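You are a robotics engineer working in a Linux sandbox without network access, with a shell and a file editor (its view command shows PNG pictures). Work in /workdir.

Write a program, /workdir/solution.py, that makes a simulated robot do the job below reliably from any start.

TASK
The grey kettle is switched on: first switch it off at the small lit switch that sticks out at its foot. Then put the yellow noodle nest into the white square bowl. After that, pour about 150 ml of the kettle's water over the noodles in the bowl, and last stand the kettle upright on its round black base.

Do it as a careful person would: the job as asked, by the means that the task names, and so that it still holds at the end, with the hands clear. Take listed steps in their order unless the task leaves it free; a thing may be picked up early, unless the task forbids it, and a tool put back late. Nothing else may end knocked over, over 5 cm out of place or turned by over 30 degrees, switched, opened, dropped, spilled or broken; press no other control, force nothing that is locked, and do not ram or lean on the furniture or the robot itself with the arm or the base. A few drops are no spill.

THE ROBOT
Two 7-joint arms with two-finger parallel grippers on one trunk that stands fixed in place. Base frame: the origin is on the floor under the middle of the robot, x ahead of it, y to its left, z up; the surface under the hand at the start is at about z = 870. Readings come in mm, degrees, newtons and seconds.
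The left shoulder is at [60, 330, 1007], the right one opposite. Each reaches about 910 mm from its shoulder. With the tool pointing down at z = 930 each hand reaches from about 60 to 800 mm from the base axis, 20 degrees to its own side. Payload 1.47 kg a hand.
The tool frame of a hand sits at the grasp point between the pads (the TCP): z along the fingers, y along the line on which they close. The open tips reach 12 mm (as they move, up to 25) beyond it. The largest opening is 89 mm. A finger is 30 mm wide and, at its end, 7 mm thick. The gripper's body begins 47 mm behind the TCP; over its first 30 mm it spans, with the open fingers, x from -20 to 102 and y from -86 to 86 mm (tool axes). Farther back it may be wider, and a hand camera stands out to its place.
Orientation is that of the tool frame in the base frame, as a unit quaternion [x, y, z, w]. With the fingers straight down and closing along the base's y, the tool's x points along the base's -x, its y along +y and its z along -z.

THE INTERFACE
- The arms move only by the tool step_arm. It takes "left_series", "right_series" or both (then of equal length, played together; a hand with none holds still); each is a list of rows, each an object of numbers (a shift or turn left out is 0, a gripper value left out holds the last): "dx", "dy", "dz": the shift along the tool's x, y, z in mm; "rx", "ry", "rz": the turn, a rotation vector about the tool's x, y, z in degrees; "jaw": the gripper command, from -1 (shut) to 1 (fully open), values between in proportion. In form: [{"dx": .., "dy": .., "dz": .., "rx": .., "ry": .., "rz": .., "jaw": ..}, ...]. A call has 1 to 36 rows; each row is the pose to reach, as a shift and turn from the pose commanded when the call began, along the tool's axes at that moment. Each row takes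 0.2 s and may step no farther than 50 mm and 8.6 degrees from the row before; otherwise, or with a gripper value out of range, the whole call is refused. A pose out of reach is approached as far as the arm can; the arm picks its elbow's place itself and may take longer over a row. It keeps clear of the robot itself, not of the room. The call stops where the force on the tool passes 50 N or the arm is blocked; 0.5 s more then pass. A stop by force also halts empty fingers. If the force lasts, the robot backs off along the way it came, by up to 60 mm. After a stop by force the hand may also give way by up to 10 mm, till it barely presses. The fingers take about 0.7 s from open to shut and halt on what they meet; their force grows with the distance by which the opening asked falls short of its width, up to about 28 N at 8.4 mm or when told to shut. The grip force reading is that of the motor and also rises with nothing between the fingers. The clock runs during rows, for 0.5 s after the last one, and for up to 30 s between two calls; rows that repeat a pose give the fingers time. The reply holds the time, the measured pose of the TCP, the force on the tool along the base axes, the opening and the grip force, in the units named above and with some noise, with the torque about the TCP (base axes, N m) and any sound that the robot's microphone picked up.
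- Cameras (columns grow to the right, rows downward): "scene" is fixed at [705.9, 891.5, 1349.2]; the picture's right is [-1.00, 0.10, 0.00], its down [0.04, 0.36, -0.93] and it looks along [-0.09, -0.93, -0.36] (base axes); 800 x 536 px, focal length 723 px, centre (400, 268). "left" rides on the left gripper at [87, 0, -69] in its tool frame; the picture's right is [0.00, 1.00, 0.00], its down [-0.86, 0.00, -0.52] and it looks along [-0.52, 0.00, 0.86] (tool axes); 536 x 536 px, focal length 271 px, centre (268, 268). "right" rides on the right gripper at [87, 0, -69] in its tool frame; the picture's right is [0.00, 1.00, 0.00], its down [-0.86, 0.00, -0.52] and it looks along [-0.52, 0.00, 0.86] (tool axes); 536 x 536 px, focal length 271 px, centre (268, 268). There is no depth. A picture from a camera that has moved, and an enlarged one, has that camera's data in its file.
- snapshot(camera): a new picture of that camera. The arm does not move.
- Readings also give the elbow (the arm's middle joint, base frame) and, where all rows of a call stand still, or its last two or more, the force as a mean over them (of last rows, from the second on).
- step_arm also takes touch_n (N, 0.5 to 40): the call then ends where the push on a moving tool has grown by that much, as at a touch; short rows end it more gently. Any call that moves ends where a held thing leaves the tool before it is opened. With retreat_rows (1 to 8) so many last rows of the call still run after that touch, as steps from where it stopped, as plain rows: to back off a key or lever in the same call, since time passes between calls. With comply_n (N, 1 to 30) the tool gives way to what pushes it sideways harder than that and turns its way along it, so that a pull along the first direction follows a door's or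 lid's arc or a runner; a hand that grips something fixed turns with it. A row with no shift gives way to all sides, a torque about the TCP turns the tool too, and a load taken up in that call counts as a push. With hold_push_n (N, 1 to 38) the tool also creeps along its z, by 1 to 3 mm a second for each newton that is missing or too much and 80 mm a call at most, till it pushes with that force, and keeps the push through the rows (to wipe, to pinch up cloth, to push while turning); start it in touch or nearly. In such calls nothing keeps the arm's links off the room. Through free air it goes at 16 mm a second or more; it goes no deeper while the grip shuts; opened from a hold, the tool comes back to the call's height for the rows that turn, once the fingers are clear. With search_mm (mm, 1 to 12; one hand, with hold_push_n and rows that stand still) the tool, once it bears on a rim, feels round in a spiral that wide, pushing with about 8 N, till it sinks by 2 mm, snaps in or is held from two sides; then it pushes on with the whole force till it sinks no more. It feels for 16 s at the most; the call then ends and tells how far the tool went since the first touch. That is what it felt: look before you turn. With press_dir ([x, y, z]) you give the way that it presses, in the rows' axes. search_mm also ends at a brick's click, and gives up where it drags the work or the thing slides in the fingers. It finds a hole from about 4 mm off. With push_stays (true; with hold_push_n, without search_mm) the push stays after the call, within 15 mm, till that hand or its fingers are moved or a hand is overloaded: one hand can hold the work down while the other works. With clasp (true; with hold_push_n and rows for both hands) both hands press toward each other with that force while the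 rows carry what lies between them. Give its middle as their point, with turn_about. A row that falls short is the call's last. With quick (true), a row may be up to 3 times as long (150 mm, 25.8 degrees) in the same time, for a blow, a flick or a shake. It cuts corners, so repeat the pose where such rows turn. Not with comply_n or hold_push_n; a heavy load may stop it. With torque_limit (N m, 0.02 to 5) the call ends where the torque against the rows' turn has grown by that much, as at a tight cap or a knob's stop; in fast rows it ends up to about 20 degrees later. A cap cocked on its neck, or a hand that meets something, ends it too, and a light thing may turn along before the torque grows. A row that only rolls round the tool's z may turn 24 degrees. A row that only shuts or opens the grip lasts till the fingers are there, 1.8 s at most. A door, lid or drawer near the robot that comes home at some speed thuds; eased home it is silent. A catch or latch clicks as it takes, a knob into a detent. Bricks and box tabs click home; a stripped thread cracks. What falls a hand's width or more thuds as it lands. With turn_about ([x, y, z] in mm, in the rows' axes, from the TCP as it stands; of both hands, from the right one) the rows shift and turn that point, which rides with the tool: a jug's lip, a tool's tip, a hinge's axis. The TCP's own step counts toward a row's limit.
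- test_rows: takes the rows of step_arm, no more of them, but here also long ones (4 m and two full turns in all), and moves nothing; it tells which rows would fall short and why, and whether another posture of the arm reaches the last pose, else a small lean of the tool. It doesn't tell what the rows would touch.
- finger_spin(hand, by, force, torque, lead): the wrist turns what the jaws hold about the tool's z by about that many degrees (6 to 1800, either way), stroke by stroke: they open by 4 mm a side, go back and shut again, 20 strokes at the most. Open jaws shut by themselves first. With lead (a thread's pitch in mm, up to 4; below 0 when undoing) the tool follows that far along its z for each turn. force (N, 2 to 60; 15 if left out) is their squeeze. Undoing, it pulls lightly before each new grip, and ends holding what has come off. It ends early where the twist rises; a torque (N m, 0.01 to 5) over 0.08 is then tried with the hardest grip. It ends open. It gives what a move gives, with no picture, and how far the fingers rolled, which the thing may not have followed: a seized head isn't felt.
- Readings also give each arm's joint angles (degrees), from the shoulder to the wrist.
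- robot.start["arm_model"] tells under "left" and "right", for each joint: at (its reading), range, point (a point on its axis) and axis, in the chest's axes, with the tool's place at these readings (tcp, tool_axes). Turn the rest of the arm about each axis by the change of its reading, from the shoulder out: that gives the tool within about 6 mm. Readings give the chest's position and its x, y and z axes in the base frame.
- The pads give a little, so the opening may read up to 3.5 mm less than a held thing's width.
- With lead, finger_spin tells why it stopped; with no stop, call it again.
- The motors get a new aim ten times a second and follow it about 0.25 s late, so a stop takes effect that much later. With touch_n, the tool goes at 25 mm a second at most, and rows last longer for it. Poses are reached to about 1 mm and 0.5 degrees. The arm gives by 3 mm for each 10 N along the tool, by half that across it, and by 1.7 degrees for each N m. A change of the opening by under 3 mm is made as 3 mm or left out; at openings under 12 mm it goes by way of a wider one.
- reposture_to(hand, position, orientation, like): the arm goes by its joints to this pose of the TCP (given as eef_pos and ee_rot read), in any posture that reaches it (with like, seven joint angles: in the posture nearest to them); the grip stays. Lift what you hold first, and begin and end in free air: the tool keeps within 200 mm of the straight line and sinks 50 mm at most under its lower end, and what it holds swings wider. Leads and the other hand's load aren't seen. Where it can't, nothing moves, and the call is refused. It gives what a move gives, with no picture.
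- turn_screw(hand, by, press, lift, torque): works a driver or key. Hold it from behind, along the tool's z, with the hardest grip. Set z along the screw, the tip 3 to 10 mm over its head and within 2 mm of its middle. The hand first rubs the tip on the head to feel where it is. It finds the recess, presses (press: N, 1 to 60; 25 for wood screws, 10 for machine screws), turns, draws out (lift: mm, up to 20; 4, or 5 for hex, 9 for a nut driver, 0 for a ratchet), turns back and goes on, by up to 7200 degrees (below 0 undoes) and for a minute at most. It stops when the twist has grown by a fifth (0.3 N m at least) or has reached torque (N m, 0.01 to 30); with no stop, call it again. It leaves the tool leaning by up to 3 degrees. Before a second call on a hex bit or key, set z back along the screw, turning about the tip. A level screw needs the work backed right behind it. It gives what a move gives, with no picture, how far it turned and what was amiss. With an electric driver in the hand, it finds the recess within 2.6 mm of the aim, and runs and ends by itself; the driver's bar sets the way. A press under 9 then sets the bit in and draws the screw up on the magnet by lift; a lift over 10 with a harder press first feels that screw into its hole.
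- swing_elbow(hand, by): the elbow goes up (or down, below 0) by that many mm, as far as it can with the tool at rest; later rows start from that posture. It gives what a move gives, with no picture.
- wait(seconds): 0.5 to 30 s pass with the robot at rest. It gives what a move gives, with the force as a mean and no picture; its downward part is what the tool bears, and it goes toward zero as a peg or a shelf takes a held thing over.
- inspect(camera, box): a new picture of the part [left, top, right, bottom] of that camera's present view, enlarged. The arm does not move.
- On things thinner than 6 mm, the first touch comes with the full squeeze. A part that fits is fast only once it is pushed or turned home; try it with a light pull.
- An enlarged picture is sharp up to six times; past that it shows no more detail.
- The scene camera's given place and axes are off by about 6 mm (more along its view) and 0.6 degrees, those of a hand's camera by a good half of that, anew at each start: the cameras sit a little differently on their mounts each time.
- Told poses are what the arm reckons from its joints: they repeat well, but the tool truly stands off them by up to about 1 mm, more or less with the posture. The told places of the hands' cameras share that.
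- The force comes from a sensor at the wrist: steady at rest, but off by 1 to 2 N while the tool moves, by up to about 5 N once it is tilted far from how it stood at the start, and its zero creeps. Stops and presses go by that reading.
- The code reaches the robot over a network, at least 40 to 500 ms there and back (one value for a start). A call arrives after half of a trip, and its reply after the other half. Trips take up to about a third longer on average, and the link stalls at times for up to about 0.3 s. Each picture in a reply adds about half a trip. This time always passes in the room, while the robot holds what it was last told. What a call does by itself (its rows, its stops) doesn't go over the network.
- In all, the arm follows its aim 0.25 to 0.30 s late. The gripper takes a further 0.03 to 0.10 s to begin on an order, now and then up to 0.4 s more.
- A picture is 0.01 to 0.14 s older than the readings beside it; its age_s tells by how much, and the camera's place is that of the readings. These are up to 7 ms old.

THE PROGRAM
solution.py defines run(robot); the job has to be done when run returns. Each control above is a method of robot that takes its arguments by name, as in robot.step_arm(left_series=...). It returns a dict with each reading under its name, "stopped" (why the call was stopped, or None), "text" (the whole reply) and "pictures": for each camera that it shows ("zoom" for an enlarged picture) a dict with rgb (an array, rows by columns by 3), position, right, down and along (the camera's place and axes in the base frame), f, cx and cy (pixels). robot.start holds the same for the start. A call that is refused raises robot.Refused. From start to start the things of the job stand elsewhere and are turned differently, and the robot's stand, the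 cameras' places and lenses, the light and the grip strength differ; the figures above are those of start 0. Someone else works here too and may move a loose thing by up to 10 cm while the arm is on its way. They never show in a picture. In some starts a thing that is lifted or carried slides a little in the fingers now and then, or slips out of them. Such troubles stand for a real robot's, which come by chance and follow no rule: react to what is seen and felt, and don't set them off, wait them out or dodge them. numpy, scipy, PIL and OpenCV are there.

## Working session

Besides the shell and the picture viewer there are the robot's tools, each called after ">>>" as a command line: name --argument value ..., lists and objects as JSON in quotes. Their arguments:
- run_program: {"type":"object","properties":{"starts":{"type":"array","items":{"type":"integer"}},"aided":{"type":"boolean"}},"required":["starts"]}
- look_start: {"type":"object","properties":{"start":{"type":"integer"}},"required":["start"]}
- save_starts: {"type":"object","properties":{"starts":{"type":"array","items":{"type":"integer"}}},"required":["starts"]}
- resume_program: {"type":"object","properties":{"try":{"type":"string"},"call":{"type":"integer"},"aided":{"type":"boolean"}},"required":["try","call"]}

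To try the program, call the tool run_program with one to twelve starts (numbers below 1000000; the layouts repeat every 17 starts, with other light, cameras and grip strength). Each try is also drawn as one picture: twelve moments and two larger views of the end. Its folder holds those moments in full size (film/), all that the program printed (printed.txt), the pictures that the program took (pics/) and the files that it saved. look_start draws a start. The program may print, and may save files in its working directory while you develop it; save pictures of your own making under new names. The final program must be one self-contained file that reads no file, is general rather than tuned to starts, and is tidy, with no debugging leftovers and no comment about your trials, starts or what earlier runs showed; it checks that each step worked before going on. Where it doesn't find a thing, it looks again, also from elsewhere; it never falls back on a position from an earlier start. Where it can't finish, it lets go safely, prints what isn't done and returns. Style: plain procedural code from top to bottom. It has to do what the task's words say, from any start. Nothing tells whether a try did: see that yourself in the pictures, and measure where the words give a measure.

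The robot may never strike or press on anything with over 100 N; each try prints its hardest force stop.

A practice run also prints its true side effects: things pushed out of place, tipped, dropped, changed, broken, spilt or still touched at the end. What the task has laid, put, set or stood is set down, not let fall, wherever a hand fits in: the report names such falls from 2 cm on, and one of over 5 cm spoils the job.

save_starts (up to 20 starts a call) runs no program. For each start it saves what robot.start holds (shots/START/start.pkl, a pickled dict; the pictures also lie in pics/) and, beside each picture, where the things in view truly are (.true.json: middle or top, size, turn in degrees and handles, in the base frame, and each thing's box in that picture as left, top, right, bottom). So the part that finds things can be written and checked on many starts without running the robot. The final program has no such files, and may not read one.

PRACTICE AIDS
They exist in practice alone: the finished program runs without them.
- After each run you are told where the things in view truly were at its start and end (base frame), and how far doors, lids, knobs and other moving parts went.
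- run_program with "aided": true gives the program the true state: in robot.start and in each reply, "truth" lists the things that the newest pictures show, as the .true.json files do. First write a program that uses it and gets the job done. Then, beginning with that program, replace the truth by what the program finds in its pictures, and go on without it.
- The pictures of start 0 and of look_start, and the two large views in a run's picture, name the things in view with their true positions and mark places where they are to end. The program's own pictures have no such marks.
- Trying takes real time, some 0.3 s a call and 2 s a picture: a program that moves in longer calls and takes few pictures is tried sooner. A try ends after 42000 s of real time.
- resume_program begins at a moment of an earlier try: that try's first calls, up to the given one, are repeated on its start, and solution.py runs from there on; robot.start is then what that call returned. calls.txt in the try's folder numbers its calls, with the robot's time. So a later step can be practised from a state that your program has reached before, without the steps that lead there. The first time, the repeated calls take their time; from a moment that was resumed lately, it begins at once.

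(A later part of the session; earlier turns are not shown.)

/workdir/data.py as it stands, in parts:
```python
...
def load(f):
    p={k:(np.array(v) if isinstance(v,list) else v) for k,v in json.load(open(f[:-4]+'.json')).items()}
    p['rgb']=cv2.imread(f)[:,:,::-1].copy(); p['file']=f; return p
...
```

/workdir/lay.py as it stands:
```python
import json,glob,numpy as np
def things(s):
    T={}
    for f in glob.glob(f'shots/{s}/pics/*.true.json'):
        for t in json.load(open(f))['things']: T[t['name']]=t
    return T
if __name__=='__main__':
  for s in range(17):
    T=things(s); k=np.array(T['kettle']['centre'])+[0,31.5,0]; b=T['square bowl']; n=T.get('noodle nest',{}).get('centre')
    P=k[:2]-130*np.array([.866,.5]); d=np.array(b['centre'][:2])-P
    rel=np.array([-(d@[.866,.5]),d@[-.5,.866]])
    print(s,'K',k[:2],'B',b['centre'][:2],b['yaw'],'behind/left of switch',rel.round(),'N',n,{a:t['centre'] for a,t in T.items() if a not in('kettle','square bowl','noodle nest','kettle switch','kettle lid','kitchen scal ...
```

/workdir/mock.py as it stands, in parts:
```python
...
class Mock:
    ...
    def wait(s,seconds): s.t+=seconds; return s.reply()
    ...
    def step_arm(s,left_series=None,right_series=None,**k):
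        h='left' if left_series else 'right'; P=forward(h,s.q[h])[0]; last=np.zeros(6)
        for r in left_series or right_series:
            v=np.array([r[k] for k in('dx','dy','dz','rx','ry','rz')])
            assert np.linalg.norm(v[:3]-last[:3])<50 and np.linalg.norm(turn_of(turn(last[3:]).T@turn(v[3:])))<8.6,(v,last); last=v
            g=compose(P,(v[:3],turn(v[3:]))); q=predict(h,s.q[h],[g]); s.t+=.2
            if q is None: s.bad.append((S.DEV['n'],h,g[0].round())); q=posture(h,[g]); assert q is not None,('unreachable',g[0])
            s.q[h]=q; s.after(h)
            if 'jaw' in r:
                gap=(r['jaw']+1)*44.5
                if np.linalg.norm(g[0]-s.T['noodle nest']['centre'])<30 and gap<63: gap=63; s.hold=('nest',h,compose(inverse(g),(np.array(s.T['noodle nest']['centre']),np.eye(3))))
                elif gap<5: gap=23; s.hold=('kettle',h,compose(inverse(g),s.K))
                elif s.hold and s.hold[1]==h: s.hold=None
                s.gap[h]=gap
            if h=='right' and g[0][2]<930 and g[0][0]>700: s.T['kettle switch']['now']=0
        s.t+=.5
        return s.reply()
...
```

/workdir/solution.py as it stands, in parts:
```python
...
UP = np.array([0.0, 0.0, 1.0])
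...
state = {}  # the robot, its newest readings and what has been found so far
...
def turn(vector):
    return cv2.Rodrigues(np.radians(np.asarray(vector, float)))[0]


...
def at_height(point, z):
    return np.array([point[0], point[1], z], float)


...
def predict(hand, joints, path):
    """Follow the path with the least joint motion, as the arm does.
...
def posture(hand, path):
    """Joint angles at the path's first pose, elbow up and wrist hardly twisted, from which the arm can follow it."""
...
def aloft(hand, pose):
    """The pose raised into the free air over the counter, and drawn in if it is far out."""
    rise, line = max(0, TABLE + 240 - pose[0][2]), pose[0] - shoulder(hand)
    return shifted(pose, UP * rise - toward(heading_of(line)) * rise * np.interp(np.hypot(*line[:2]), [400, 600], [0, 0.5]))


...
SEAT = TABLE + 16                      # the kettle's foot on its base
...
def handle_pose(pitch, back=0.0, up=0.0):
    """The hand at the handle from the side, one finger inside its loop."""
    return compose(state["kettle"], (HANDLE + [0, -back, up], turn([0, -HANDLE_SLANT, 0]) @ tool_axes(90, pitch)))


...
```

```bash
cd /workdir && cat > t.py <<'E'
from solution import *
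import pickle
st=pickle.load(open('shots/0/start.pkl','rb'))
state.update(model=st['arm_model'],chest=np.array(st['chest position']))
for K in ((910,-52.5),(860,48.5),(860,-2),(860,-52),(860,-102)):
    state['kettle']=(at_height(K,SEAT),turn(UP*-90))
    for pitch in (40,33,26,20):
        P=[handle_pose(pitch,150,50),handle_pose(pitch,70),handle_pose(pitch,-3,30)]
        out=[]
        for n in (1,2,3):
            q=posture('right',[aloft('right',P[0])]+P[:n])
            out.append(None if q is None else predict('right',q,P[:n]).round())
        print(K,pitch,*out)
E
python3 t.py; grep -h "take_kettle\|face_handle" runs/01[012]*/printed.txt | grep -v "inspect\|snapshot" | cut -c1-170 | head -20
```

```text
(910, -52.5) 40 [ 20.  19.  -9.  98. -34.  17.  40.] [ 16.  37.  -6.  79. -29.  17.  35.] [ 12.  61.   2.  34. -21.  38.  21.]
(910, -52.5) 33 [ 23.  19. -14. 101. -54.   9.  61.] [ 17.  37. -10.  82. -47.   8.  54.] [  9.  55.   5.  49. -36.  23.  34.]
(910, -52.5) 26 [ 21.  19. -13.  98. -90.   7.  94.] [ 16.  38. -11.  79. -82.   5.  89.] [  6.  53.   7.  54. -57.  15.  53.]
(910, -52.5) 20 [ 22.  27.   4. 100.  62. -30. -53.] [ 24.  45.  -2.  78.  64. -24. -55.] [ 39.  68. -53.  55.  68.   7. -22.]
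(860, 48.5) 40 [ 31.  17.  -8.  99. -47.  25.  59.] [ 26.  34.  -7.  82. -42.  22.  54.] [ 20.  51.   0.  50. -32.  35.  38.]
(860, 48.5) 33 [ 31.  16.  -9. 101. -66.  21.  76.] [ 26.  33.  -9.  85. -62.  17.  73.] [ 19.  48.   1.  59. -47.  26.  52.]
(860, 48.5) 26 [ 30.  16.  -8. 102. -87.  20.  97.] [ 26.  33.  -8.  85. -87.  16.  97.] [ 18.  47.   1.  62. -66.  20.  70.]
(860, 48.5) 20 [ 30.  30.  11.  93.  77. -42. -67.] [ 29.  48.   9.  71.  79. -37. -73.] [ 19.  46.  -1.  63. -84.  17.  88.]
(860, -2) 40 [ 24.  13.  -6. 105. -46.  21.  55.] [ 21.  30.  -5.  88. -43.  18.  52.] [ 15.  45.   2.  60. -33.  30.  36.]
(860, -2) 33 [ 24.  12.  -7. 106. -68.  16.  76.] [ 20.  30.  -7.  90. -66.  13.  74.] [ 13.  43.   4.  67. -50.  21.  52.]
(860, -2) 26 [ 22.  12.  -5. 106. -93.  16.  99.] [ 19.  30.  -6.  88. -95.  13. 101.] [ 12.  43.   2.  69. -70.  15.  72.]
(860, -2) 20 [ 29.  24.   6. 104.  69. -37. -56.] [ 27.  40.   3.  86.  66. -32. -56.] [ 14.  43.  -2.  68. -91.  13.  93.]
(860, -52) 40 [ 17.  10.  -4. 109. -44.  17.  50.] [ 15.  28.  -4.  93. -42.  14.  47.] [  9.  42.   4.  67. -32.  25.  33.]
(860, -52) 33 [ 16.  10.  -5. 110. -69.  11.  73.] [ 14.  28.  -6.  93. -69.   8.  73.] [  6.  40.   6.  72. -51.  17.  50.]
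(860, -52) 26 [  15.   10.   -4.  108. -100.   11.  103.] [  13.   28.   -4.   90. -103.    9.  106.] [  7.  40.   3.  73. -73.  11.  72.]
(860, -52) 20 [ 26.  19.   2. 114.  56. -33. -45.] [ 23.  36.   0.  97.  50. -30. -40.] [ 44.  54. -42.  71.  78.  -3. -45.]
(860, -102) 40 [ 11.   8.  -3. 113. -39.  12.  41.] [  9.  26.  -3.  97. -38.  10.  40.] [  4.  39.   5.  72. -29.  22.  28.]
(860, -102) 33 [  9.   8.  -4. 113. -68.   6.  69.] [  8.  26.  -5.  96. -69.   4.  71.] [ -1.  39.   9.  75. -51.  14.  46.]
(860, -102) 26 [   7.    9.   -2.  109. -108.    6.  107.] [   6.   27.   -2.   91. -112.    5.  111.] [  3.  39.   2.  75. -72.   6.  70.]
(860, -102) 20 [ 20.  15.  -0. 121.  42. -31. -33.] [ 17.  32.  -0. 104.  35. -30. -28.] [ 25.  43. -15.  80.  46. -14. -33.]
115 144.5 call<swing_to<face_handle r p=[ 703.7 -118.3 1064.2] F=[-0.3 -0.4 -0.4] gap=82.2/0 q=[28, 13, -9, 104, -48, 23, 59] 
127 161.6 call<weigh<take_kettle r p=[ 853.3 -123.2 1047.1] F=[ -0.1  -0.7 -13.2] gap=23.1/28 q=[17, 44, -1, 62, -33, 30, 40] slip=[ 2.3 -1.  -2.1][ 0.4 -0.4  0.1] 
```

```bash
cd /workdir && python3 - <<'E'
s=open('mock.py').read()
s=s.replace("elif gap<5: gap=23;","elif gap<5 and g[0][2]<960: gap=26\n                elif gap<5: gap=23;")
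open('mock.py','w').write(s)
E
python3 mock.py 0 1 4 6 7 8 9 11 15 16
```

```text
0 t 189 calls 152 [] ['cpu 7.3', 'DEV poured 143.8602666242884 81.0']
1 t 188 calls 152 [] ['cpu 4.9', 'DEV poured 143.88191441462885 81.0']
4 t 190 calls 152 [] ['cpu 4.7', 'DEV poured 143.92307899154596 81.0']
6 t 189 calls 152 [] ['cpu 4.9', 'DEV poured 143.89980829310454 81.0']
7 t 193 calls 154 [] ['cpu 5.8', 'DEV poured 143.87467010850133 81.0']
8 t 197 calls 154 [] ['cpu 5.3', 'DEV poured 143.88832722555492 81.0']
9 t 193 calls 154 [] ['cpu 4.4', 'DEV poured 143.89568818980922 81.0']
11 t 193 calls 154 [] ['cpu 5.0', 'DEV poured 143.90155480451457 81.0']
15 t 196 calls 154 [] ['cpu 5.3', 'DEV poured 143.8950096869764 81.0']
16 t 189 calls 152 [] ['cpu 5.3', 'DEV poured 143.91512392458029 81.0']
```

>>> run_program --starts '[10,0]' --aided true

```text
start 10: the program ran to its end; ended at 317 s after 189 calls; force stops 0; side effects: none; picture: runs/016_start10/film.png
truly, at the start (base frame, mm): kettle switch middle [764.0, -57.0, 899.0], turned to 14.0 degrees (shut 0.0, open 14.0); noodle nest middle [348.0, 64.0, 884.0], turned 147.0 degrees; square bowl middle [644.0, -59.0, 904.0], turned -62.0 degrees; kettle middle [860.0, -34.0, 984.0], turned -90.0 degrees; dish cloth middle [332.0, -244.0, 885.0], its own corners [[401.0, -131.0, 871.0], [404.0, -280.0, 874.0], [295.0, -337.0, 872.0], [184.0, -202.0, 866.0]], 40% lying open; kitchen scale tare button middle [484.0, 155.0, 889.0], slid to -0.0 (shut 0.0, open 2.0)
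truly, at the end (base frame, mm): kettle switch middle [765.0, -54.0, 908.0], turned to 0.0 degrees (shut 0.0, open 14.0); noodle nest middle [643.0, -75.0, 905.0], turned 103.0 degrees; square bowl middle [644.0, -60.0, 904.0], turned -58.0 degrees; kettle middle [861.0, -30.0, 984.0], turned -90.0 degrees; dish cloth middle [332.0, -244.0, 885.0], its own corners [[401.0, -131.0, 871.0], [404.0, -280.0, 874.0], [295.0, -337.0, 872.0], [184.0, -202.0, 866.0]], 40% lying open; kitchen scale tare button middle [484.0, 155.0, 889.0], slid to -0.0 (shut 0.0, open 2.0); tongs middle [575.0, 514.0, 885.0], turned -90.0 degrees; kitchen scale middle [570.0, 210.0, 879.0], turned -90.0 degrees; measuring jug middle [350.0, 685.0, 942.0], turned -90.0 degrees
truly, parts that move: kettle switch turns from 0 (shut) to 14 (open) degrees: 14 at the start, 0 to 14 on the way, 0 at the end; kitchen scale tare button slides from 0 (shut) to 2 (open) mm: -0 at the start, -0 to -0 on the way, -0 at the end; kettle lid turns from 0 (shut) to 82 (open) degrees: -0 at the start, -0 to -0 on the way, -0 at the end; dial turns from 0 (shut) to 355 (open) degrees: 0 at the start, 0 to 0 on the way, 0 at the end; water valve turns from 0 (shut) to 90 (open) degrees: 90 at the start, 90 to 90 on the way, 90 at the end
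cpu 8.4

start 0: the program ran to its end; ended at 84 s after 58 calls; force stops 0; side effects: none; picture: runs/016_start0/film.png
truly, at the start (base frame, mm): kettle switch middle [814.0, -107.0, 899.0], turned to 14.0 degrees (shut 0.0, open 14.0); noodle nest middle [443.0, 294.0, 884.0], turned 33.0 degrees; square bowl middle [602.0, -63.0, 904.0], turned 5.0 degrees; kettle middle [910.0, -84.0, 984.0], turned -90.0 degrees; kitchen scale tare button middle [534.0, 105.0, 889.0], slid to -0.0 (shut 0.0, open 2.0); dish cloth middle [382.0, -294.0, 885.0], its own corners [[451.0, -181.0, 871.0], [454.0, -330.0, 874.0], [345.0, -387.0, 872.0], [234.0, -252.0, 866.0]], 40% lying open; kitchen scale middle [620.0, 160.0, 879.0], turned -90.0 degrees
truly, at the end (base frame, mm): kettle switch middle [813.0, -107.0, 908.0], turned to 0.0 degrees (shut 0.0, open 14.0); noodle nest middle [601.0, -62.0, 889.0], turned 2.0 degrees; square bowl middle [602.0, -63.0, 904.0], turned 5.0 degrees; kettle middle [910.0, -84.0, 984.0], turned -90.0 degrees; dish cloth middle [382.0, -294.0, 885.0], its own corners [[451.0, -181.0, 871.0], [454.0, -330.0, 874.0], [345.0, -387.0, 872.0], [234.0, -252.0, 866.0]], 40% lying open; tongs middle [625.0, 464.0, 885.0], turned -90.0 degrees; kitchen scale tare button middle [534.0, 105.0, 889.0], slid to -0.0 (shut 0.0, open 2.0); kitchen scale middle [620.0, 160.0, 879.0], turned -90.0 degrees
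truly, parts that move: kettle switch turns from 0 (shut) to 14 (open) degrees: 14 at the start, 0 to 14 on the way, 0 at the end; kitchen scale tare button slides from 0 (shut) to 2 (open) mm: -0 at the start, -0 to -0 on the way, -0 at the end; kettle lid turns from 0 (shut) to 82 (open) degrees: -0 at the start, -0 to -0 on the way, -0 at the end
Stopped: it found no way there; nothing moved. Not done: lift the kettle, pour the water, stand the kettle on its base.
cpu 3.7
```

```bash
cd /workdir && grep -v "inspect\|snapshot" runs/016_start10/dev.txt | tail -n +44 | cut -c1-190; echo; grep -v "inspect\|snapshot" runs/016_start0/dev.txt | tail -n 8 | cut -c1-190
```

```text
      ~ noodle nest [ 348.   64. 1019.    0.    0.] 148.0
 71 110.4 follow<move<travel r p=[ 337.6   49.1 1110. ] F=[-0.1 -0.4 -0.7] T=[5 0 1] gap=61.2/6 q=46,-1,7,95,0,86,0
      ~ noodle nest [ 338.   49. 1095.    0.    0.] 148.0
 72 113.1 swing<travel<carry r p=[ 608.8  -75.3 1110.5] F=[ 0.1 -0.4 -0.6] T=[5 4 2] gap=61.2/6 q=25,34,-1,46,1,100,38
      ~ noodle nest [ 609.  -75. 1096.    0.    0.] 81.0
 73 115.4 follow<move<travel r p=[ 644.6  -61.1 1033.2] F=[ 0.1 -0.5 -0.7] T=[7 3 1] gap=61.2/6 q=25,39,-1,51,0,90,38
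      ~ noodle nest [ 645.  -61. 1018.    0.    0.] 81.0
 76 117.8 follow<enter_bowl<nest_into_bowl r p=[644.4 -59.5 981.9] F=[-0.1 -0.4 -0.6] T=[4 0 2] gap=61.2/6 q=26,36,-1,64,0,80,38
      ~ noodle nest [644. -60. 967.   0.   0.] 81.0
 79 119.7 follow<settle<enter_bowl r p=[643.8 -59.7 972.7] F=[-0.1 -0.5 -0.4] T=[6 0 2] gap=61.2/6 q=25,36,-1,65,1,79,38
      ~ noodle nest [644. -60. 958.   0.   0.] 81.0
 80 123.8 follow<feel<enter_bowl r p=[644.3 -60.7 905. ] F=[ 0.4 -0.4 -0.3] T=[5 8 2] gap=61.2/6 q=25,38,-1,74,0,68,38
      ~ noodle nest [644. -61. 890.   0.   0.] 81.0
 81 125.6 follow<set_gap<nest_into_bowl r p=[644.2 -60.5 905.1] F=[ 0.2 -0.5  0. ] T=[5 5 2] gap=66.8/0 q=25,38,-1,74,0,68,38
 82 128.5 follow<leave_bowl<nest_into_bowl r p=[ 644.7  -60.6 1034. ] F=[-0.3 -0.3 -0.1] T=[ 2 -4  1] gap=66.8/0 q=25,39,-1,51,0,90,38
 83 130.3 follow<set_gap<nest_into_bowl r p=[ 644.7  -60.6 1034. ] F=[-0.4 -0.2 -0.1] T=[ 3 -7  1] gap=81.5/0 q=25,39,-1,51,0,90,38
 88 133.4 follow<move<travel r p=[ 610.7  -76.5 1109.6] F=[ 0.2 -0.2 -0.3] T=[0 3 0] gap=81.5/0 q=25,34,-1,47,0,100,38
 89 136.3 swing<travel<overlook r p=[ 595.3  -73.7 1130.4] F=[ 0.  -0.5 -0.1] T=[2 0 9] gap=81.5/0 q=14,-8,8,125,-54,6,58
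 92 140.6 swing<travel<watch l p=[ 677.5  175.6 1183.8] F=[0.9 0.1 0. ] T=[-3 12 -8] gap=88.9/0 q=1,26,4,54,25,86,117
 95 142.8 swing<travel<face_handle r p=[ 686.3 -133.8 1110.1] F=[-0.3 -0.9 -0.4] T=[ 5 -7 10] gap=81.5/0 q=23,6,-4,106,-40,25,49
 96 144.2 follow<move<travel r p=[ 707.7 -126.2 1064.2] F=[-0.2 -0.7  0.1] T=[ 3 -2 11] gap=81.5/0 q=24,13,-5,104,-47,22,55
 97 145.9 follow<set_gap<take_kettle r p=[ 707.6 -126.4 1064.1] F=[-0.2 -0.9 -0.4] T=[ 5 -7 13] gap=45.5/0 q=24,13,-5,104,-46,22,55
100 148.2 follow<move<take_kettle r p=[ 788.1 -126.6 1014.9] F=[ 0.  -1.  -0.4] T=[ 7 -6 13] gap=45.5/0 q=20,30,-6,88,-44,18,52
103 150.2 follow<move<take_kettle r p=[ 813.  -127.  1013.3] F=[-0.4 -0.1 -0.5] T=[-1 -8  4] gap=45.5/0 q=18,35,-3,81,-40,20,48
104 152.9 follow<feel<take_kettle r p=[ 858.3 -126.3 1013.6] F=[-0.1 -0.6 -0.1] T=[ 3 -1  9] gap=45.5/0 q=15,45,0,65,-35,25,40
105 154.8 follow<set_gap<take_kettle r p=[ 858.  -125.8 1013.5] F=[-0.2  0.4 -0.1] T=[-12  20  22] gap=22.8/28 q=16,45,0,65,-35,25,40
106 157.0 follow<move<move_kettle r p=[ 857.6 -126.5 1036.3] F=[  0.1  -0.3 -12.7] T=[-128    3    6] gap=23.1/28 q=15,45,2,62,-34,29,37 slip=[ 2.7  0.3 -2.1][ 0.6 -0.4  0.1]
107 159.1 follow<settle<move_kettle r p=[ 858.4 -125.2 1047.6] F=[  0.2  -0.2 -13.2] T=[-134   -1    5] gap=23.1/28 q=15,44,2,62,-33,29,37 slip=[ 3.1 -0.6 -2.6][ 0.4 -0.5  0.4]
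108 160.8 weigh<take_kettle<run r p=[ 858.4 -125.5 1047.2] F=[  0.1  -0.5 -13.1] T=[-134   -1    8] gap=23.1/28 q=15,44,2,62,-33,29,37 slip=[ 2.5 -0.6 -2.7][ 0.5 -0.4  0.4]
109 168.4 follow<move<move_kettle r p=[ 659.6 -276.2 1110.5] F=[ -0.2  -0.6 -13.1] T=[-130  -17    9] gap=23.4/28 q=-4,-5,8,123,-7,12,5 slip=[ 4.4 -2.8 -3.8][ 0.1 -1.1  1. ]
110 169.6 follow<settle<move_kettle r p=[ 660.8 -277.  1112.5] F=[ -0.4  -0.4 -13.1] T=[-131  -18    7] gap=23.4/28 q=-4,-5,8,123,-7,12,4 slip=[ 4.2 -2.6 -3.8][-0.  -1.2  0.7]
115 177.5 follow<move<move_kettle r p=[ 658.8 -252.4 1141.4] F=[ -0.2  -0.3 -13.7] T=[-42 -16   9] gap=22.8/28 q=-8,-3,26,114,-78,42,39 slip=[-4.4  1.6  2.7][ 0.4  1.4 -0.4]
116 179.4 follow<settle<move_kettle r p=[ 659.2 -255.  1141. ] F=[  0.   -0.5 -13.2] T=[-37  -7   8] gap=22.8/28 q=-8,-3,26,115,-79,42,39 slip=[-4.   1.6  2.1][ 0.3  1.2 -0.2]
121 181.8 follow<move<move_kettle r p=[ 658.6 -254.7 1142.4] F=[  0.   -0.6 -13.4] T=[-37  -7   9] gap=22.8/28 q=-8,-3,26,114,-79,44,38 slip=[ 0.4  0.2 -0.4][ 0.1  0.2 -0.2]
122 182.9 follow<settle<move_kettle r p=[ 658.7 -254.2 1142.4] F=[  0.1  -0.7 -13.5] T=[-35  -6  10] gap=22.8/28 q=-8,-3,26,114,-79,44,38 slip=[ 0.4  0.1 -0.3][ 0.   0.1 -0.3]
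123 187.7 weigh<pour<run r p=[ 658.7 -254.2 1142.4] F=[ -0.1  -0.6 -13.4] T=[-34  -5  11] gap=22.8/28 q=-8,-3,26,114,-79,44,38 slip=[ 0.4  0.1 -0.3][ 0.   0.1 -0.3]
124 190.4 weigh<run_water<pour r p=[ 658.7 -254.2 1142.4] F=[ -0.   -0.6 -13.4] T=[-34  -5  10] gap=22.8/27 q=-8,-3,26,114,-79,44,38 slip=[ 0.4  0.1 -0.3][ 0.   0.1 -0.3]
125 191.9 follow<run_water<pour r p=[ 658.6 -250.8 1142.6] F=[ -0.1  -0.8 -13.4] T=[-35 -12  12] gap=22.8/29 q=-8,-2,26,114,-80,44,38 slip=[-0.1 -0.4 -0.1][-0.2  0.3 -0.1]
126 194.2 weigh<run_water<pour r p=[ 658.7 -250.7 1142.7] F=[  0.   -0.7 -13.3] T=[-30  -5  11] gap=22.8/28 q=-8,-2,26,114,-80,44,38 slip=[-0.  -0.3 -0.4][-0.3  0.3 -0.3]
DEV 52.0 51.8 6
127 195.6 follow<run_water<pour r p=[ 657.7 -246.8 1142.3] F=[  0.1  -0.8 -13.2] T=[-23  -3  10] gap=22.8/28 q=-7,-2,27,114,-82,47,38 slip=[-0.4 -0.4  0.1][-0.2  0.3 -0.1]
128 197.8 weigh<run_water<pour r p=[ 657.7 -246.8 1142.3] F=[  0.1  -0.7 -13.2] T=[-24  -4   8] gap=22.8/28 q=-7,-2,27,114,-82,47,38 slip=[-0.4 -0.4  0.1][-0.2  0.3 -0.1]
DEV 54.0 53.9 18
129 200.0 follow<run_water<pour r p=[ 657.9 -242.6 1140.9] F=[  0.1  -0.8 -13.3] T=[-21  -4   6] gap=22.8/28 q=-7,-1,28,114,-84,49,39 slip=[-0.  -0.2  0. ][-0.   0.1 -0.1]
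130 202.3 weigh<run_water<pour r p=[ 657.9 -242.6 1140.8] F=[  0.4  -0.6 -13.3] T=[-19  -3   7] gap=22.8/28 q=-7,-1,28,114,-84,49,39 slip=[-0.3 -0.2  0.4][-0.1  0.3 -0.2]
DEV 56.0 56.1 6
131 203.6 follow<run_water<pour r p=[ 656.8 -237.3 1140.2] F=[ -0.   -0.7 -13.5] T=[-14  -6  11] gap=22.8/28 q=-6,-1,28,114,-85,51,39 slip=[ 0.1 -0.2  0.2][-0.2  0.2 -0.3]
132 205.9 weigh<run_water<pour r p=[ 656.7 -237.3 1140.3] F=[ -0.2  -0.6 -13.5] T=[-17  -7   9] gap=22.8/28 q=-6,-1,28,114,-85,51,39 slip=[-0.3 -0.   0.4][-0.2  0.3 -0.4]
DEV 58.0 58.0 -7
133 207.2 follow<run_water<pour r p=[ 657.4 -232.1 1140.3] F=[  0.1  -0.7 -13.5] T=[-12  -5  10] gap=22.8/28 q=-5,0,29,114,-87,53,39 slip=[-0.9 -0.1  0.7][ 0.   0.5 -0.1]
134 209.5 weigh<run_water<pour r p=[ 657.4 -232.  1140.2] F=[  0.1  -0.6 -13.5] T=[-11  -3  11] gap=22.8/28 q=-5,0,29,114,-87,54,39 slip=[-0.5 -1.   0.3][-0.3  0.3 -0.1]
DEV 60.0 60.0 -9
135 210.8 follow<run_water<pour r p=[ 656.2 -227.5 1138.7] F=[ -0.1  -0.8 -13.2] T=[-4  0 12] gap=22.8/28 q=-4,1,30,114,-88,56,39 slip=[-0.7 -0.4  0.4][-0.   0.5  0.1]
136 213.1 weigh<run_water<pour r p=[ 656.4 -227.8 1139.4] F=[ -0.1  -1.  -13.4] T=[-4 -4 16] gap=22.8/28 q=-4,1,30,114,-88,56,39 slip=[-0.6 -0.3  0.3][-0.2  0.3 -0.2]
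DEV 62.0 62.0 3
137 214.4 follow<run_water<pour r p=[ 656.2 -222.2 1137.4] F=[ -0.1  -0.6 -13.4] T=[ 1 -5 14] gap=22.8/28 q=-4,2,30,114,-90,57,38 slip=[-0.8 -0.1  0.8][-0.   0.4 -0.1]
138 216.7 weigh<run_water<pour r p=[ 655.7 -222.  1138.2] F=[  0.   -0.6 -13.6] T=[ 0 -6 13] gap=22.8/27 q=-4,1,30,114,-90,57,38 slip=[-0.4  0.4  0.5][-0.1  0.3 -0.5]
DEV 64.0 63.9 -19
139 218.1 follow<run_water<pour r p=[ 655.8 -216.7 1137.1] F=[  0.1  -0.8 -13.2] T=[ 5 -3 16] gap=22.8/28 q=-3,3,31,113,-92,60,39 slip=[-0.7  0.   0.7][-0.1  0.3 -0.2]
140 220.3 weigh<run_water<pour r p=[ 655.7 -217.  1137.1] F=[ -0.2  -0.9 -13.3] T=[ 7 -2 17] gap=22.8/28 q=-3,3,31,113,-91,60,39 slip=[-0.8 -0.6  0.5][-0.3  0.5 -0.1]
DEV 66.0 66.1 15
141 221.7 follow<run_water<pour r p=[ 655.5 -211.2 1135.3] F=[ -0.1  -0.8 -13.5] T=[10 -4 14] gap=22.8/28 q=-2,4,31,113,-92,62,38 slip=[-1.3  0.2  0.9][ 0.1  0.6 -0.2]
142 223.9 weigh<run_water<pour r p=[ 655.4 -210.9 1135.2] F=[ -0.1  -0.8 -13.4] T=[10 -4 16] gap=22.8/28 q=-2,4,31,113,-92,62,38 slip=[-1.  -0.8  0.5][-0.3  0.5 -0.1]
DEV 68.0 67.9 -3
143 225.3 follow<run_water<pour r p=[ 654.1 -205.3 1134.2] F=[ -0.   -0.7 -13.2] T=[16 -1  9] gap=22.8/28 q=-1,5,32,113,-94,64,38 slip=[-1.1 -0.2  0.8][-0.1  0.5 -0. ]
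144 227.5 weigh<run_water<pour r p=[ 654.1 -205.3 1134.1] F=[  0.1  -0.8 -13.2] T=[17  0 10] gap=22.8/28 q=-1,5,32,113,-94,64,38 slip=[-1.  -0.2  0.9][-0.1  0.5 -0. ]
DEV 70.0 70.1 23
145 228.8 follow<run_water<pour r p=[ 654.4 -202.5 1132.9] F=[  0.   -0.8 -13.4] T=[20 -2 14] gap=22.8/28 q=-1,5,32,113,-95,65,38 slip=[-1.2 -0.   1.1][-0.2  0.6 -0.2]
146 231.1 weigh<run_water<pour r p=[ 654.3 -202.5 1133.1] F=[  0.   -0.9 -13.3] T=[18 -3 15] gap=22.8/29 q=-1,5,32,113,-95,65,38 slip=[-1.4  0.1  1. ][-0.2  0.6 -0.2]
DEV 71.0 70.8 6
147 232.4 follow<run_water<pour r p=[ 654.1 -196.6 1136.5] F=[  0.3  -0.7 -13.2] T=[24  0 11] gap=22.8/28 q=0,6,32,113,-96,67,37 slip=[-0.7 -0.3  1.2][-0.2  0.4 -0.1]
148 234.7 weigh<run_water<pour r p=[ 654.1 -196.5 1136.5] F=[  0.3  -0.8 -13.1] T=[24  1  9] gap=22.8/28 q=0,6,32,113,-96,67,37 slip=[-0.9 -0.5  1.4][-0.2  0.5 -0.1]
DEV 73.0 73.2 31
149 236.0 follow<run_water<pour r p=[ 653.9 -193.3 1138.2] F=[ -0.1  -1.  -13.4] T=[24 -2  9] gap=22.8/28 q=1,6,33,112,-96,69,36 slip=[-1.4 -0.8  1.3][-0.2  0.6 -0. ]
      ~ noodle nest [647. -68. 890.   0.   2.] 72.0
150 238.3 weigh<run_water<pour r p=[ 653.5 -192.9 1138.7] F=[ -0.   -0.6 -13.1] T=[27  1  8] gap=22.8/28 q=1,6,33,112,-96,69,36 slip=[-1.8 -0.4  0.7][-0.2  0.6 -0. ]
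DEV 74.0 74.0 30
151 239.6 follow<run_water<pour r p=[ 653.6 -190.3 1139.6] F=[  0.   -0.5 -13.6] T=[25 -5  5] gap=22.8/28 q=1,7,33,112,-97,70,36 slip=[-1.2  0.1  1.4][-0.1  0.6 -0.3]
      ~ noodle nest [639. -60. 889.   0. 180.] 102.0
152 241.9 weigh<run_water<pour r p=[ 653.6 -190.4 1139.6] F=[  0.1  -0.3 -13.7] T=[24 -4  8] gap=22.8/28 q=1,7,33,112,-97,70,36 slip=[-1.3  0.1  1.5][-0.1  0.6 -0.3]
DEV 75.0 75.1 -25
153 243.2 follow<run_water<pour r p=[ 652.7 -183.5 1142.8] F=[  0.   -0.7 -13.3] T=[30 -4 11] gap=22.8/28 q=2,7,33,111,-98,71,35 slip=[-1.7 -0.2  1.6][-0.1  0.9 -0.2]
154 245.4 weigh<run_water<pour r p=[ 652.7 -183.6 1142.9] F=[  0.   -0.7 -13.2] T=[31 -2  9] gap=22.8/28 q=2,7,33,111,-98,71,35 slip=[-1.8  0.2  1.6][-0.1  0.8 -0.3]
DEV 77.0 76.9 21
155 246.8 follow<run_water<pour r p=[ 652.7 -181.  1143.8] F=[  0.1  -0.9 -12.8] T=[36  4 15] gap=22.8/28 q=2,8,33,111,-98,72,34 slip=[-1.3 -0.2  1.3][-0.1  0.6 -0.2]
156 249.0 weigh<run_water<pour r p=[ 652.7 -181.  1143.9] F=[  0.1  -1.  -12.6] T=[34  1 13] gap=22.8/27 q=2,8,33,111,-98,72,34 slip=[-1.4 -0.2  1.3][-0.1  0.6 -0.2]
DEV 78.0 78.0 88
157 250.4 follow<run_water<pour r p=[ 652.1 -177.7 1145.6] F=[  0.2  -0.7 -12.6] T=[34 -2 11] gap=22.8/28 q=3,8,34,111,-99,74,33 slip=[-1.2 -0.6  1.3][-0.3  0.6 -0.1]
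158 252.6 weigh<run_water<pour r p=[ 652.1 -177.6 1145.8] F=[  0.1  -0.7 -12.7] T=[33 -4 10] gap=22.8/28 q=3,8,34,111,-99,74,33 slip=[-1.4 -1.1  1.3][-0.4  0.6  0.1]
      ~ noodle nest [645. -63. 894.   0. 178.] 102.0
DEV 79.0 79.2 75
159 254.7 follow<run_water<pour r p=[ 651.8 -173.7 1146.7] F=[  0.1  -1.  -12.3] T=[37  0 15] gap=22.8/28 q=3,9,34,110,-99,75,33 slip=[-1.5 -0.8  1.5][-0.2  0.6 -0.1]
      ~ noodle nest [646. -64. 896.   0. 177.] 102.0
160 257.0 weigh<run_water<pour r p=[ 651.9 -173.9 1146.7] F=[  0.2  -1.  -12.3] T=[36 -1 12] gap=22.8/28 q=3,9,34,110,-99,75,33 slip=[-2.  -0.4  1.7][-0.   0.8 -0.2]
      ~ noodle nest [649. -63. 898.   0. 178.] 103.0
DEV 80.0 79.9 112
161 258.3 follow<run_water<pour r p=[ 651.7 -172.8 1146.4] F=[  0.   -0.7 -12.1] T=[35 -1 11] gap=22.8/28 q=3,9,34,111,-100,74,33 slip=[-1.2 -0.5  1.7][-0.4  0.7 -0.4]
      ~ noodle nest [649. -68. 899.   0. 178.] 103.0
162 260.6 weigh<run_water<pour r p=[ 651.7 -172.9 1146.5] F=[  0.   -0.7 -12.2] T=[36  0 10] gap=22.8/28 q=3,9,34,111,-100,74,33 slip=[-1.1 -0.6  1.4][-0.4  0.6 -0.5]
      ~ noodle nest [647. -68. 900.   0. 180.] 110.0
DEV 80.5 80.3 127
163 261.9 follow<run_water<pour r p=[ 652.2 -171.3 1148.6] F=[  0.2  -0.7 -12.2] T=[33 -7  8] gap=22.8/28 q=4,9,34,110,-100,76,32 slip=[-1.7  0.4  2.1][ 0.1  0.8 -0.2]
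      ~ noodle nest [649. -69. 900.   0. 178.] 110.0
164 264.2 weigh<run_water<pour r p=[ 652.2 -171.3 1148.7] F=[  0.4  -0.8 -12.3] T=[32 -8 10] gap=22.8/28 q=4,9,34,110,-100,76,32 slip=[-1.8  0.4  2.1][ 0.1  0.8 -0.2]
      ~ noodle nest [643. -70. 902.   0. 179.] 110.0
DEV 81.0 81.0 108
165 265.5 follow<run_water<pour r p=[ 651.3 -167.3 1149.6] F=[  0.3  -0.9 -11.7] T=[40  2 10] gap=22.8/28 q=4,10,34,110,-100,77,32 slip=[-1.6 -0.4  1.8][-0.1  0.7 -0.1]
      ~ noodle nest [642. -74. 903.   0. 178.] 109.0
166 267.8 weigh<run_water<pour r p=[ 651.3 -167.4 1149.7] F=[  0.3  -0.9 -11.6] T=[40  4 13] gap=22.8/28 q=4,10,34,110,-100,77,32 slip=[-1.5 -0.4  1.8][-0.2  0.6 -0.3]
      ~ noodle nest [644. -72. 904.   0. 180.] 104.0
DEV 82.0 82.1 183
167 271.1 follow<move<move_kettle r p=[ 657.8 -254.5 1142.3] F=[  0.   -0.3 -11.7] T=[-30 -20   9] gap=22.8/28 q=-7,-3,25,115,-79,43,38 slip=[-0.5 -0.3  0.8][-0.4  0.5 -0.4]
      ~ noodle nest [643. -75. 905.   0. 180.] 103.0
168 272.2 follow<settle<move_kettle r p=[ 659.5 -255.5 1141.8] F=[ -0.2   0.  -11.8] T=[-33 -11   4] gap=22.8/28 q=-7,-2,25,114,-78,44,38 slip=[-0.9  0.4  1.3][ 0.1  0.7 -0.3]
169 276.9 weigh<pour<run r p=[ 659.  -255.5 1141.4] F=[ -0.2  -0.3 -11.5] T=[-31  -7   8] gap=22.8/28 q=-7,-3,25,114,-78,44,38 slip=[-0.8 -0.3  0.4][-0.3  0.4 -0.4]
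DEV poured 195.71865443425077 82.0
170 284.5 follow<move<move_kettle r p=[ 661.3 -276.9 1114.3] F=[  0.1  -0.4 -11.7] T=[-114  -12    5] gap=23.1/28 q=-3,-5,8,122,-9,14,6 slip=[ 2.5  0.8 -1.4][ 0.2 -0.2 -0.4]
171 285.6 follow<settle<move_kettle r p=[ 660.2 -277.5 1113.4] F=[ -0.2  -0.5 -11.4] T=[-112  -12    7] gap=23.1/28 q=-3,-5,8,123,-8,13,6 slip=[ 2.9  0.9 -1.6][ 0.  -0.3 -0.6]
174 293.6 follow<move<move_kettle r p=[ 860.2 -126.3 1044.1] F=[  0.1  -0.5 -11.6] T=[-109   -3    6] gap=23.1/28 q=14,45,4,60,-35,31,37 slip=[ 3.4  1.6 -2. ][ 0.1 -0.6 -0.9]
175 294.8 follow<settle<move_kettle r p=[ 857.6 -125.1 1042.1] F=[ -0.2  -0.5 -11.1] T=[-109    4    9] gap=23.1/28 q=15,45,3,61,-36,31,39 slip=[ 2.9  1.5 -1.6][ 0.2 -0.2 -0.8]
180 297.6 follow<move<move_kettle r p=[ 859.4 -124.6 1029.8] F=[  0.5  -1.4 -11.2] T=[-108   -5    9] gap=23.1/28 q=14,45,4,62,-35,29,38 slip=[-0.1 -0.5  0.2][-0.1 -0.1 -0. ]
181 298.8 follow<settle<move_kettle r p=[ 858.9 -122.1 1029.7] F=[ -0.1  -0.7 -11.4] T=[-110   -2   10] gap=23.1/28 q=14,46,4,62,-35,29,39 slip=[-0.8  0.4  0.5][ 0.1  0.2 -0.1]
182 301.9 follow<feel<return_kettle r p=[ 858.7 -123.  1014.3] F=[ 1.2 -0.4 -4.1] T=[-76 -11  -1] gap=23.1/28 q=14,46,3,64,-36,26,40 slip=[-0.3  0.4  0.4][-0.3 -0.4 -0. ]
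183 305.1 follow<set_gap<leave_handle r p=[ 857.9 -124.1 1010.8] F=[-0.  -0.5 -1. ] T=[ 3 -2  6] gap=45.5/0 q=14,46,2,64,-36,26,40 slip=[-3.7  1.9  4.1][ 0.  -0.3  0. ]
184 308.7 follow<move<leave_handle r p=[ 708.4 -117.5 1056.5] F=[ 0.  -0.7 -0.1] T=[5 0 9] gap=45.5/0 q=24,14,-5,104,-48,21,57
      ~ kettle switch [765. -54. 908.   0.   0.] 
      ~ kettle [861. -30. 984.   0.   0.] -90.0
      ~ kettle lid [ 862.   -2. 1085.   -0.    0.] 
187 313.0 swing<park<run l p=[ 399.9  370.3 1169.7] F=[0.1 0.1 0.4] T=[-3  2  0] gap=88.9/0 q=-7,-44,-2,129,4,70,-14
188 314.5 follow<move<park r p=[ 683.8 -126.2 1110.5] F=[ 0.1  0.  -0.2] T=[-2 -2  1] gap=45.5/0 q=24,6,-3,106,-41,26,50
189 316.9 swing<park<run r p=[ 399.8 -370.2 1170. ] F=[ 0.  -0.3  0. ] T=[2 0 5] gap=45.5/0 q=-7,-44,-2,129,5,70,-15

 48  72.2 follow<feel<enter_bowl l p=[601.8 -62.3 904.6] F=[-0.3 -0.1 -0.6] T=[ 1 -7  0] gap=60.0/17 q=34,36,2,78,-1,58,-4
      ~ noodle nest [602. -62. 890.   0.   0.] 2.0
 49  73.8 follow<set_gap<nest_into_bowl l p=[602.  -62.4 905.7] F=[ 0.9 -0.6  1.9] T=[ 5  1 -1] gap=65.6/0 q=34,37,2,78,-1,58,-4
 50  76.7 follow<leave_bowl<nest_into_bowl l p=[ 601.8  -62.1 1032.6] F=[ 0.   0.1 -0.3] T=[-2 -3 -1] gap=65.6/0 q=34,36,2,59,-1,78,-4
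 51  78.5 follow<set_gap<nest_into_bowl l p=[ 601.8  -62.2 1032.6] F=[ 0.   0.1 -0.2] T=[-3 -1 -2] gap=81.6/0 q=34,36,2,59,-1,78,-4
REFUSED reposture_to it found no way there; nothing moved
 56  82.0 follow<move<park l p=[ 570.9  -38.9 1110.3] F=[-0.2 -0.2 -0.1] T=[ 1 -4 -1] gap=81.6/0 q=34,29,3,57,-1,87,-4
 57  84.4 swing<park<run l p=[ 399.9  369.9 1169.5] F=[-0.1 -0.1 -0.3] T=[ 0 -4  0] gap=81.6/0 q=-7,-43,-2,128,4,71,-15
```

View /workdir/runs/016_start10/film.png

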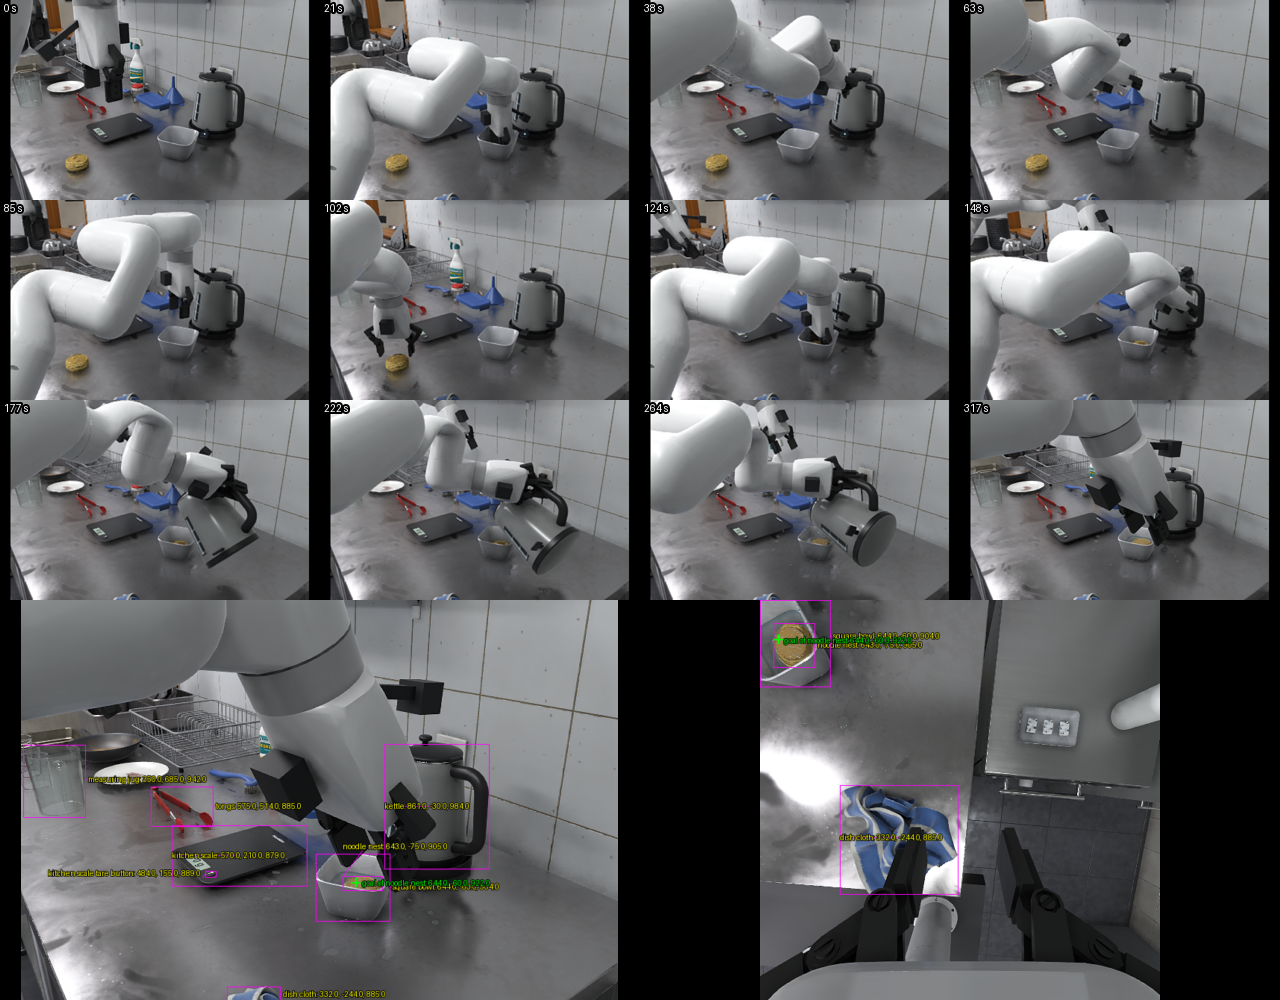

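```bash
cd /workdir && cat > solution.py <<'E'
import numpy as np, time
def run(robot):
    for s,n in ((0.5,10),(1.5,10),(5,6),(15,3)):
        t=time.time()
        v=[]
        for _ in range(n):
            r=robot.wait(seconds=s); v.append((r['right_mean force'][2], r['right_contact_force'][2], r['left_mean force'][2]))
        v=np.array(v); print(s,'mean',v[:,0],'now',v[:,1],'left',v[:,2],round(time.time()-t))
    v=[robot.step_arm(right_series=[{}]*8)['right_mean force'][2] for _ in range(6)]; print(v)
E
```

```text
(no output)
```

>>> resume_program --try "016_start10" --call 122

```text
start 10: the program ran to its end; ended at 313 s after 35 calls; force stops 0; side effects: kettle tipped; kettle is still touched; picture: runs/017_start10/film.png
truly, at the start (base frame, mm): kettle switch middle [764.0, -57.0, 899.0], turned to 14.0 degrees (shut 0.0, open 14.0); noodle nest middle [348.0, 64.0, 884.0], turned 147.0 degrees; square bowl middle [644.0, -59.0, 904.0], turned -62.0 degrees; kettle middle [860.0, -34.0, 984.0], turned -90.0 degrees; dish cloth middle [332.0, -244.0, 885.0], its own corners [[401.0, -131.0, 871.0], [404.0, -280.0, 874.0], [295.0, -337.0, 872.0], [184.0, -202.0, 866.0]], 40% lying open; kitchen scale tare button middle [484.0, 155.0, 889.0], slid to -0.0 (shut 0.0, open 2.0)
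truly, at the end (base frame, mm): kettle switch middle [567.0, -300.0, 1023.0], turned to -0.0 degrees (shut 0.0, open 14.0); noodle nest middle [645.0, -61.0, 889.0], turned 81.0 degrees; square bowl middle [644.0, -60.0, 904.0], turned -58.0 degrees; kettle middle [658.0, -220.0, 1053.0], turned -86.0 degrees; kettle lid middle [652.0, -124.0, 1096.0], turned to -0.0 degrees (shut 0.0, open 82.0); lid middle [770.0, 270.0, 929.0], turned -90.0 degrees; food box middle [770.0, 270.0, 900.0], turned -90.0 degrees; kitchen scale middle [570.0, 210.0, 879.0], turned -90.0 degrees; kitchen scale tare button middle [484.0, 155.0, 889.0], slid to -0.0 (shut 0.0, open 2.0); kettle base plug middle [1038.0, 110.0, 1020.0], turned -90.0 degrees; kettle base middle [860.0, -2.0, 881.0], turned -90.0 degrees; funnel middle [930.0, 320.0, 932.0], turned -90.0 degrees; dish cloth middle [332.0, -244.0, 885.0], its own corners [[401.0, -131.0, 871.0], [404.0, -280.0, 874.0], [295.0, -337.0, 872.0], [184.0, -202.0, 866.0]], 40% lying open; kettle base cord middle [987.0, 108.0, 898.0]; dial middle [830.0, 500.0, 918.0], turned to 0.0 degrees (shut 0.0, open 355.0); soup spoon middle [850.0, 430.0, 879.0], turned 0.0 degrees
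truly, parts that move: kettle switch turns from 0 (shut) to 14 (open) degrees: 14 at the start, 0 to 14 on the way, -0 at the end; kitchen scale tare button slides from 0 (shut) to 2 (open) mm: -0 at the start, -0 to -0 on the way, -0 at the end; kettle lid turns from 0 (shut) to 82 (open) degrees: -0 at the start, -0 to -0 on the way, -0 at the end; dial turns from 0 (shut) to 355 (open) degrees: 0 at the start, 0 to 0 on the way, 0 at the end; water valve turns from 0 (shut) to 90 (open) degrees: 90 at the start, 90 to 90 on the way, 90 at the end
0.5 mean [-13.4  -13.41 -13.4  -13.41 -13.41 -13.41 -13.4  -13.4  -13.4  -13.39] now [-13.4 -13.3 -13.4 -13.3 -13.3 -13.4 -13.3 -13.3 -13.3 -13.3] left [0.11 0.12 0.09 0.12 0.11 0.08 0.08 0.07 0.1  0.07] 16
1.5 mean [-13.39 -13.39 -13.38 -13.38 -13.39 -13.41 -13.4  -13.41 -13.47 -13.5 ] now [-13.5 -13.4 -13.4 -13.5 -13.5 -13.5 -13.3 -13.6 -13.6 -13.3] left [0.09 0.08 0.1  0.11 0.11 0.08 0.07 0.08 0.1  0.07] 29
5 mean [-13.48 -13.48 -13.49 -13.47 -13.47 -13.47] now [-13.4 -13.6 -13.5 -13.4 -13.5 -13.6] left [0.05 0.07 0.09 0.11 0.09 0.11] 46
15 mean [-13.51 -13.45 -13.41] now [-13.6 -13.6 -13.5] left [0.14 0.08 0.11] 59
[-13.37, -13.33, -13.34, -13.29, -13.33, -13.36]
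```

```bash
cd /workdir && cat > solution.py <<'E'
import numpy as np, time
def run(robot):
    for k in range(12):
        s=1 if k%2==0 else -1
        row=dict(dx=2.0*s) if k<6 else dict(rx=1.5*s,dy=2.0*s)
        r=robot.step_arm(right_series=[row],left_series=[row])
        v=[(r['right_contact_force'][2],r['left_contact_force'][2])]
        for w in (0.5,1,1,2,3):
            r=robot.wait(seconds=w); v.append((r['right_mean force'][2],r['left_mean force'][2]))
        v=np.array(v); print(k,*v[:,0],'|',*v[:,1])
E
```

```text
(no output)
```

>>> resume_program --try "016_start10" --call 122

```text
start 10: the program ran to its end; ended at 330 s after 72 calls; force stops 0; side effects: kettle tipped; kettle is still touched; picture: runs/018_start10/film.png
truly, at the start (base frame, mm): kettle switch middle [764.0, -57.0, 899.0], turned to 14.0 degrees (shut 0.0, open 14.0); noodle nest middle [348.0, 64.0, 884.0], turned 147.0 degrees; square bowl middle [644.0, -59.0, 904.0], turned -62.0 degrees; kettle middle [860.0, -34.0, 984.0], turned -90.0 degrees; dish cloth middle [332.0, -244.0, 885.0], its own corners [[401.0, -131.0, 871.0], [404.0, -280.0, 874.0], [295.0, -337.0, 872.0], [184.0, -202.0, 866.0]], 40% lying open; kitchen scale tare button middle [484.0, 155.0, 889.0], slid to -0.0 (shut 0.0, open 2.0)
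truly, at the end (base frame, mm): kettle switch middle [568.0, -300.0, 1022.0], turned to -0.0 degrees (shut 0.0, open 14.0); noodle nest middle [645.0, -61.0, 889.0], turned 81.0 degrees; square bowl middle [644.0, -60.0, 904.0], turned -58.0 degrees; kettle middle [658.0, -219.0, 1052.0], turned -86.0 degrees; kettle base top [860.0, -2.0, 887.0], turned -90.0 degrees; kettle lid middle [651.0, -124.0, 1095.0], turned to -0.0 degrees (shut 0.0, open 82.0); lid middle [770.0, 270.0, 929.0], turned -90.0 degrees; food box middle [770.0, 270.0, 900.0], turned -90.0 degrees; kitchen scale middle [570.0, 210.0, 879.0], turned -90.0 degrees; kitchen scale tare button middle [484.0, 155.0, 889.0], slid to -0.0 (shut 0.0, open 2.0); kettle base plug middle [1038.0, 110.0, 1020.0], turned -90.0 degrees; kettle base middle [860.0, -2.0, 881.0], turned -90.0 degrees; funnel middle [930.0, 320.0, 932.0], turned -90.0 degrees; dish cloth middle [332.0, -244.0, 885.0], its own corners [[401.0, -131.0, 871.0], [404.0, -280.0, 874.0], [295.0, -337.0, 872.0], [184.0, -202.0, 866.0]], 40% lying open; kettle base cord middle [987.0, 108.0, 898.0]; dial middle [830.0, 500.0, 918.0], turned to 0.0 degrees (shut 0.0, open 355.0)
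truly, parts that move: kettle switch turns from 0 (shut) to 14 (open) degrees: 14 at the start, -0 to 14 on the way, -0 at the end; kitchen scale tare button slides from 0 (shut) to 2 (open) mm: -0 at the start, -0 to -0 on the way, -0 at the end; kettle lid turns from 0 (shut) to 82 (open) degrees: -0 at the start, -0 to -0 on the way, -0 at the end; dial turns from 0 (shut) to 355 (open) degrees: 0 at the start, 0 to 0 on the way, 0 at the end
0 -13.6 -13.48 -13.48 -13.49 -13.49 -13.48 | 0.0 0.24 0.22 0.25 0.21 0.21
1 -13.4 -13.44 -13.45 -13.42 -13.44 -13.45 | -0.1 -0.01 -0.03 0.0 0.0 0.0
2 -13.7 -13.27 -13.28 -13.29 -13.35 -13.38 | 0.0 0.06 0.06 0.06 0.09 0.04
3 -13.2 -13.23 -13.23 -13.22 -13.24 -13.23 | 0.3 0.22 0.26 0.27 0.25 0.27
4 -12.8 -12.88 -12.89 -12.87 -12.87 -12.87 | 0.2 0.32 0.34 0.34 0.34 0.31
5 -13.3 -13.34 -13.35 -13.35 -13.36 -13.38 | 0.3 0.2 0.19 0.2 0.23 0.25
6 -13.3 -13.62 -13.62 -13.59 -13.6 -13.59 | 0.2 0.2 0.2 0.22 0.2 0.19
7 -13.2 -13.3 -13.39 -13.37 -13.35 -13.34 | 0.3 0.34 0.34 0.32 0.32 0.31
8 -14.0 -12.97 -12.97 -12.95 -12.94 -12.92 | 0.5 0.2 0.21 0.21 0.22 0.21
9 -13.3 -13.35 -13.35 -13.35 -13.34 -13.3 | 0.3 0.35 0.35 0.34 0.36 0.37
10 -13.6 -13.06 -13.09 -13.12 -13.14 -13.13 | 0.6 0.15 0.13 0.12 0.12 0.12
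11 -12.8 -13.07 -13.04 -13.04 -13.02 -12.98 | 0.3 0.34 0.34 0.35 0.35 0.36
```

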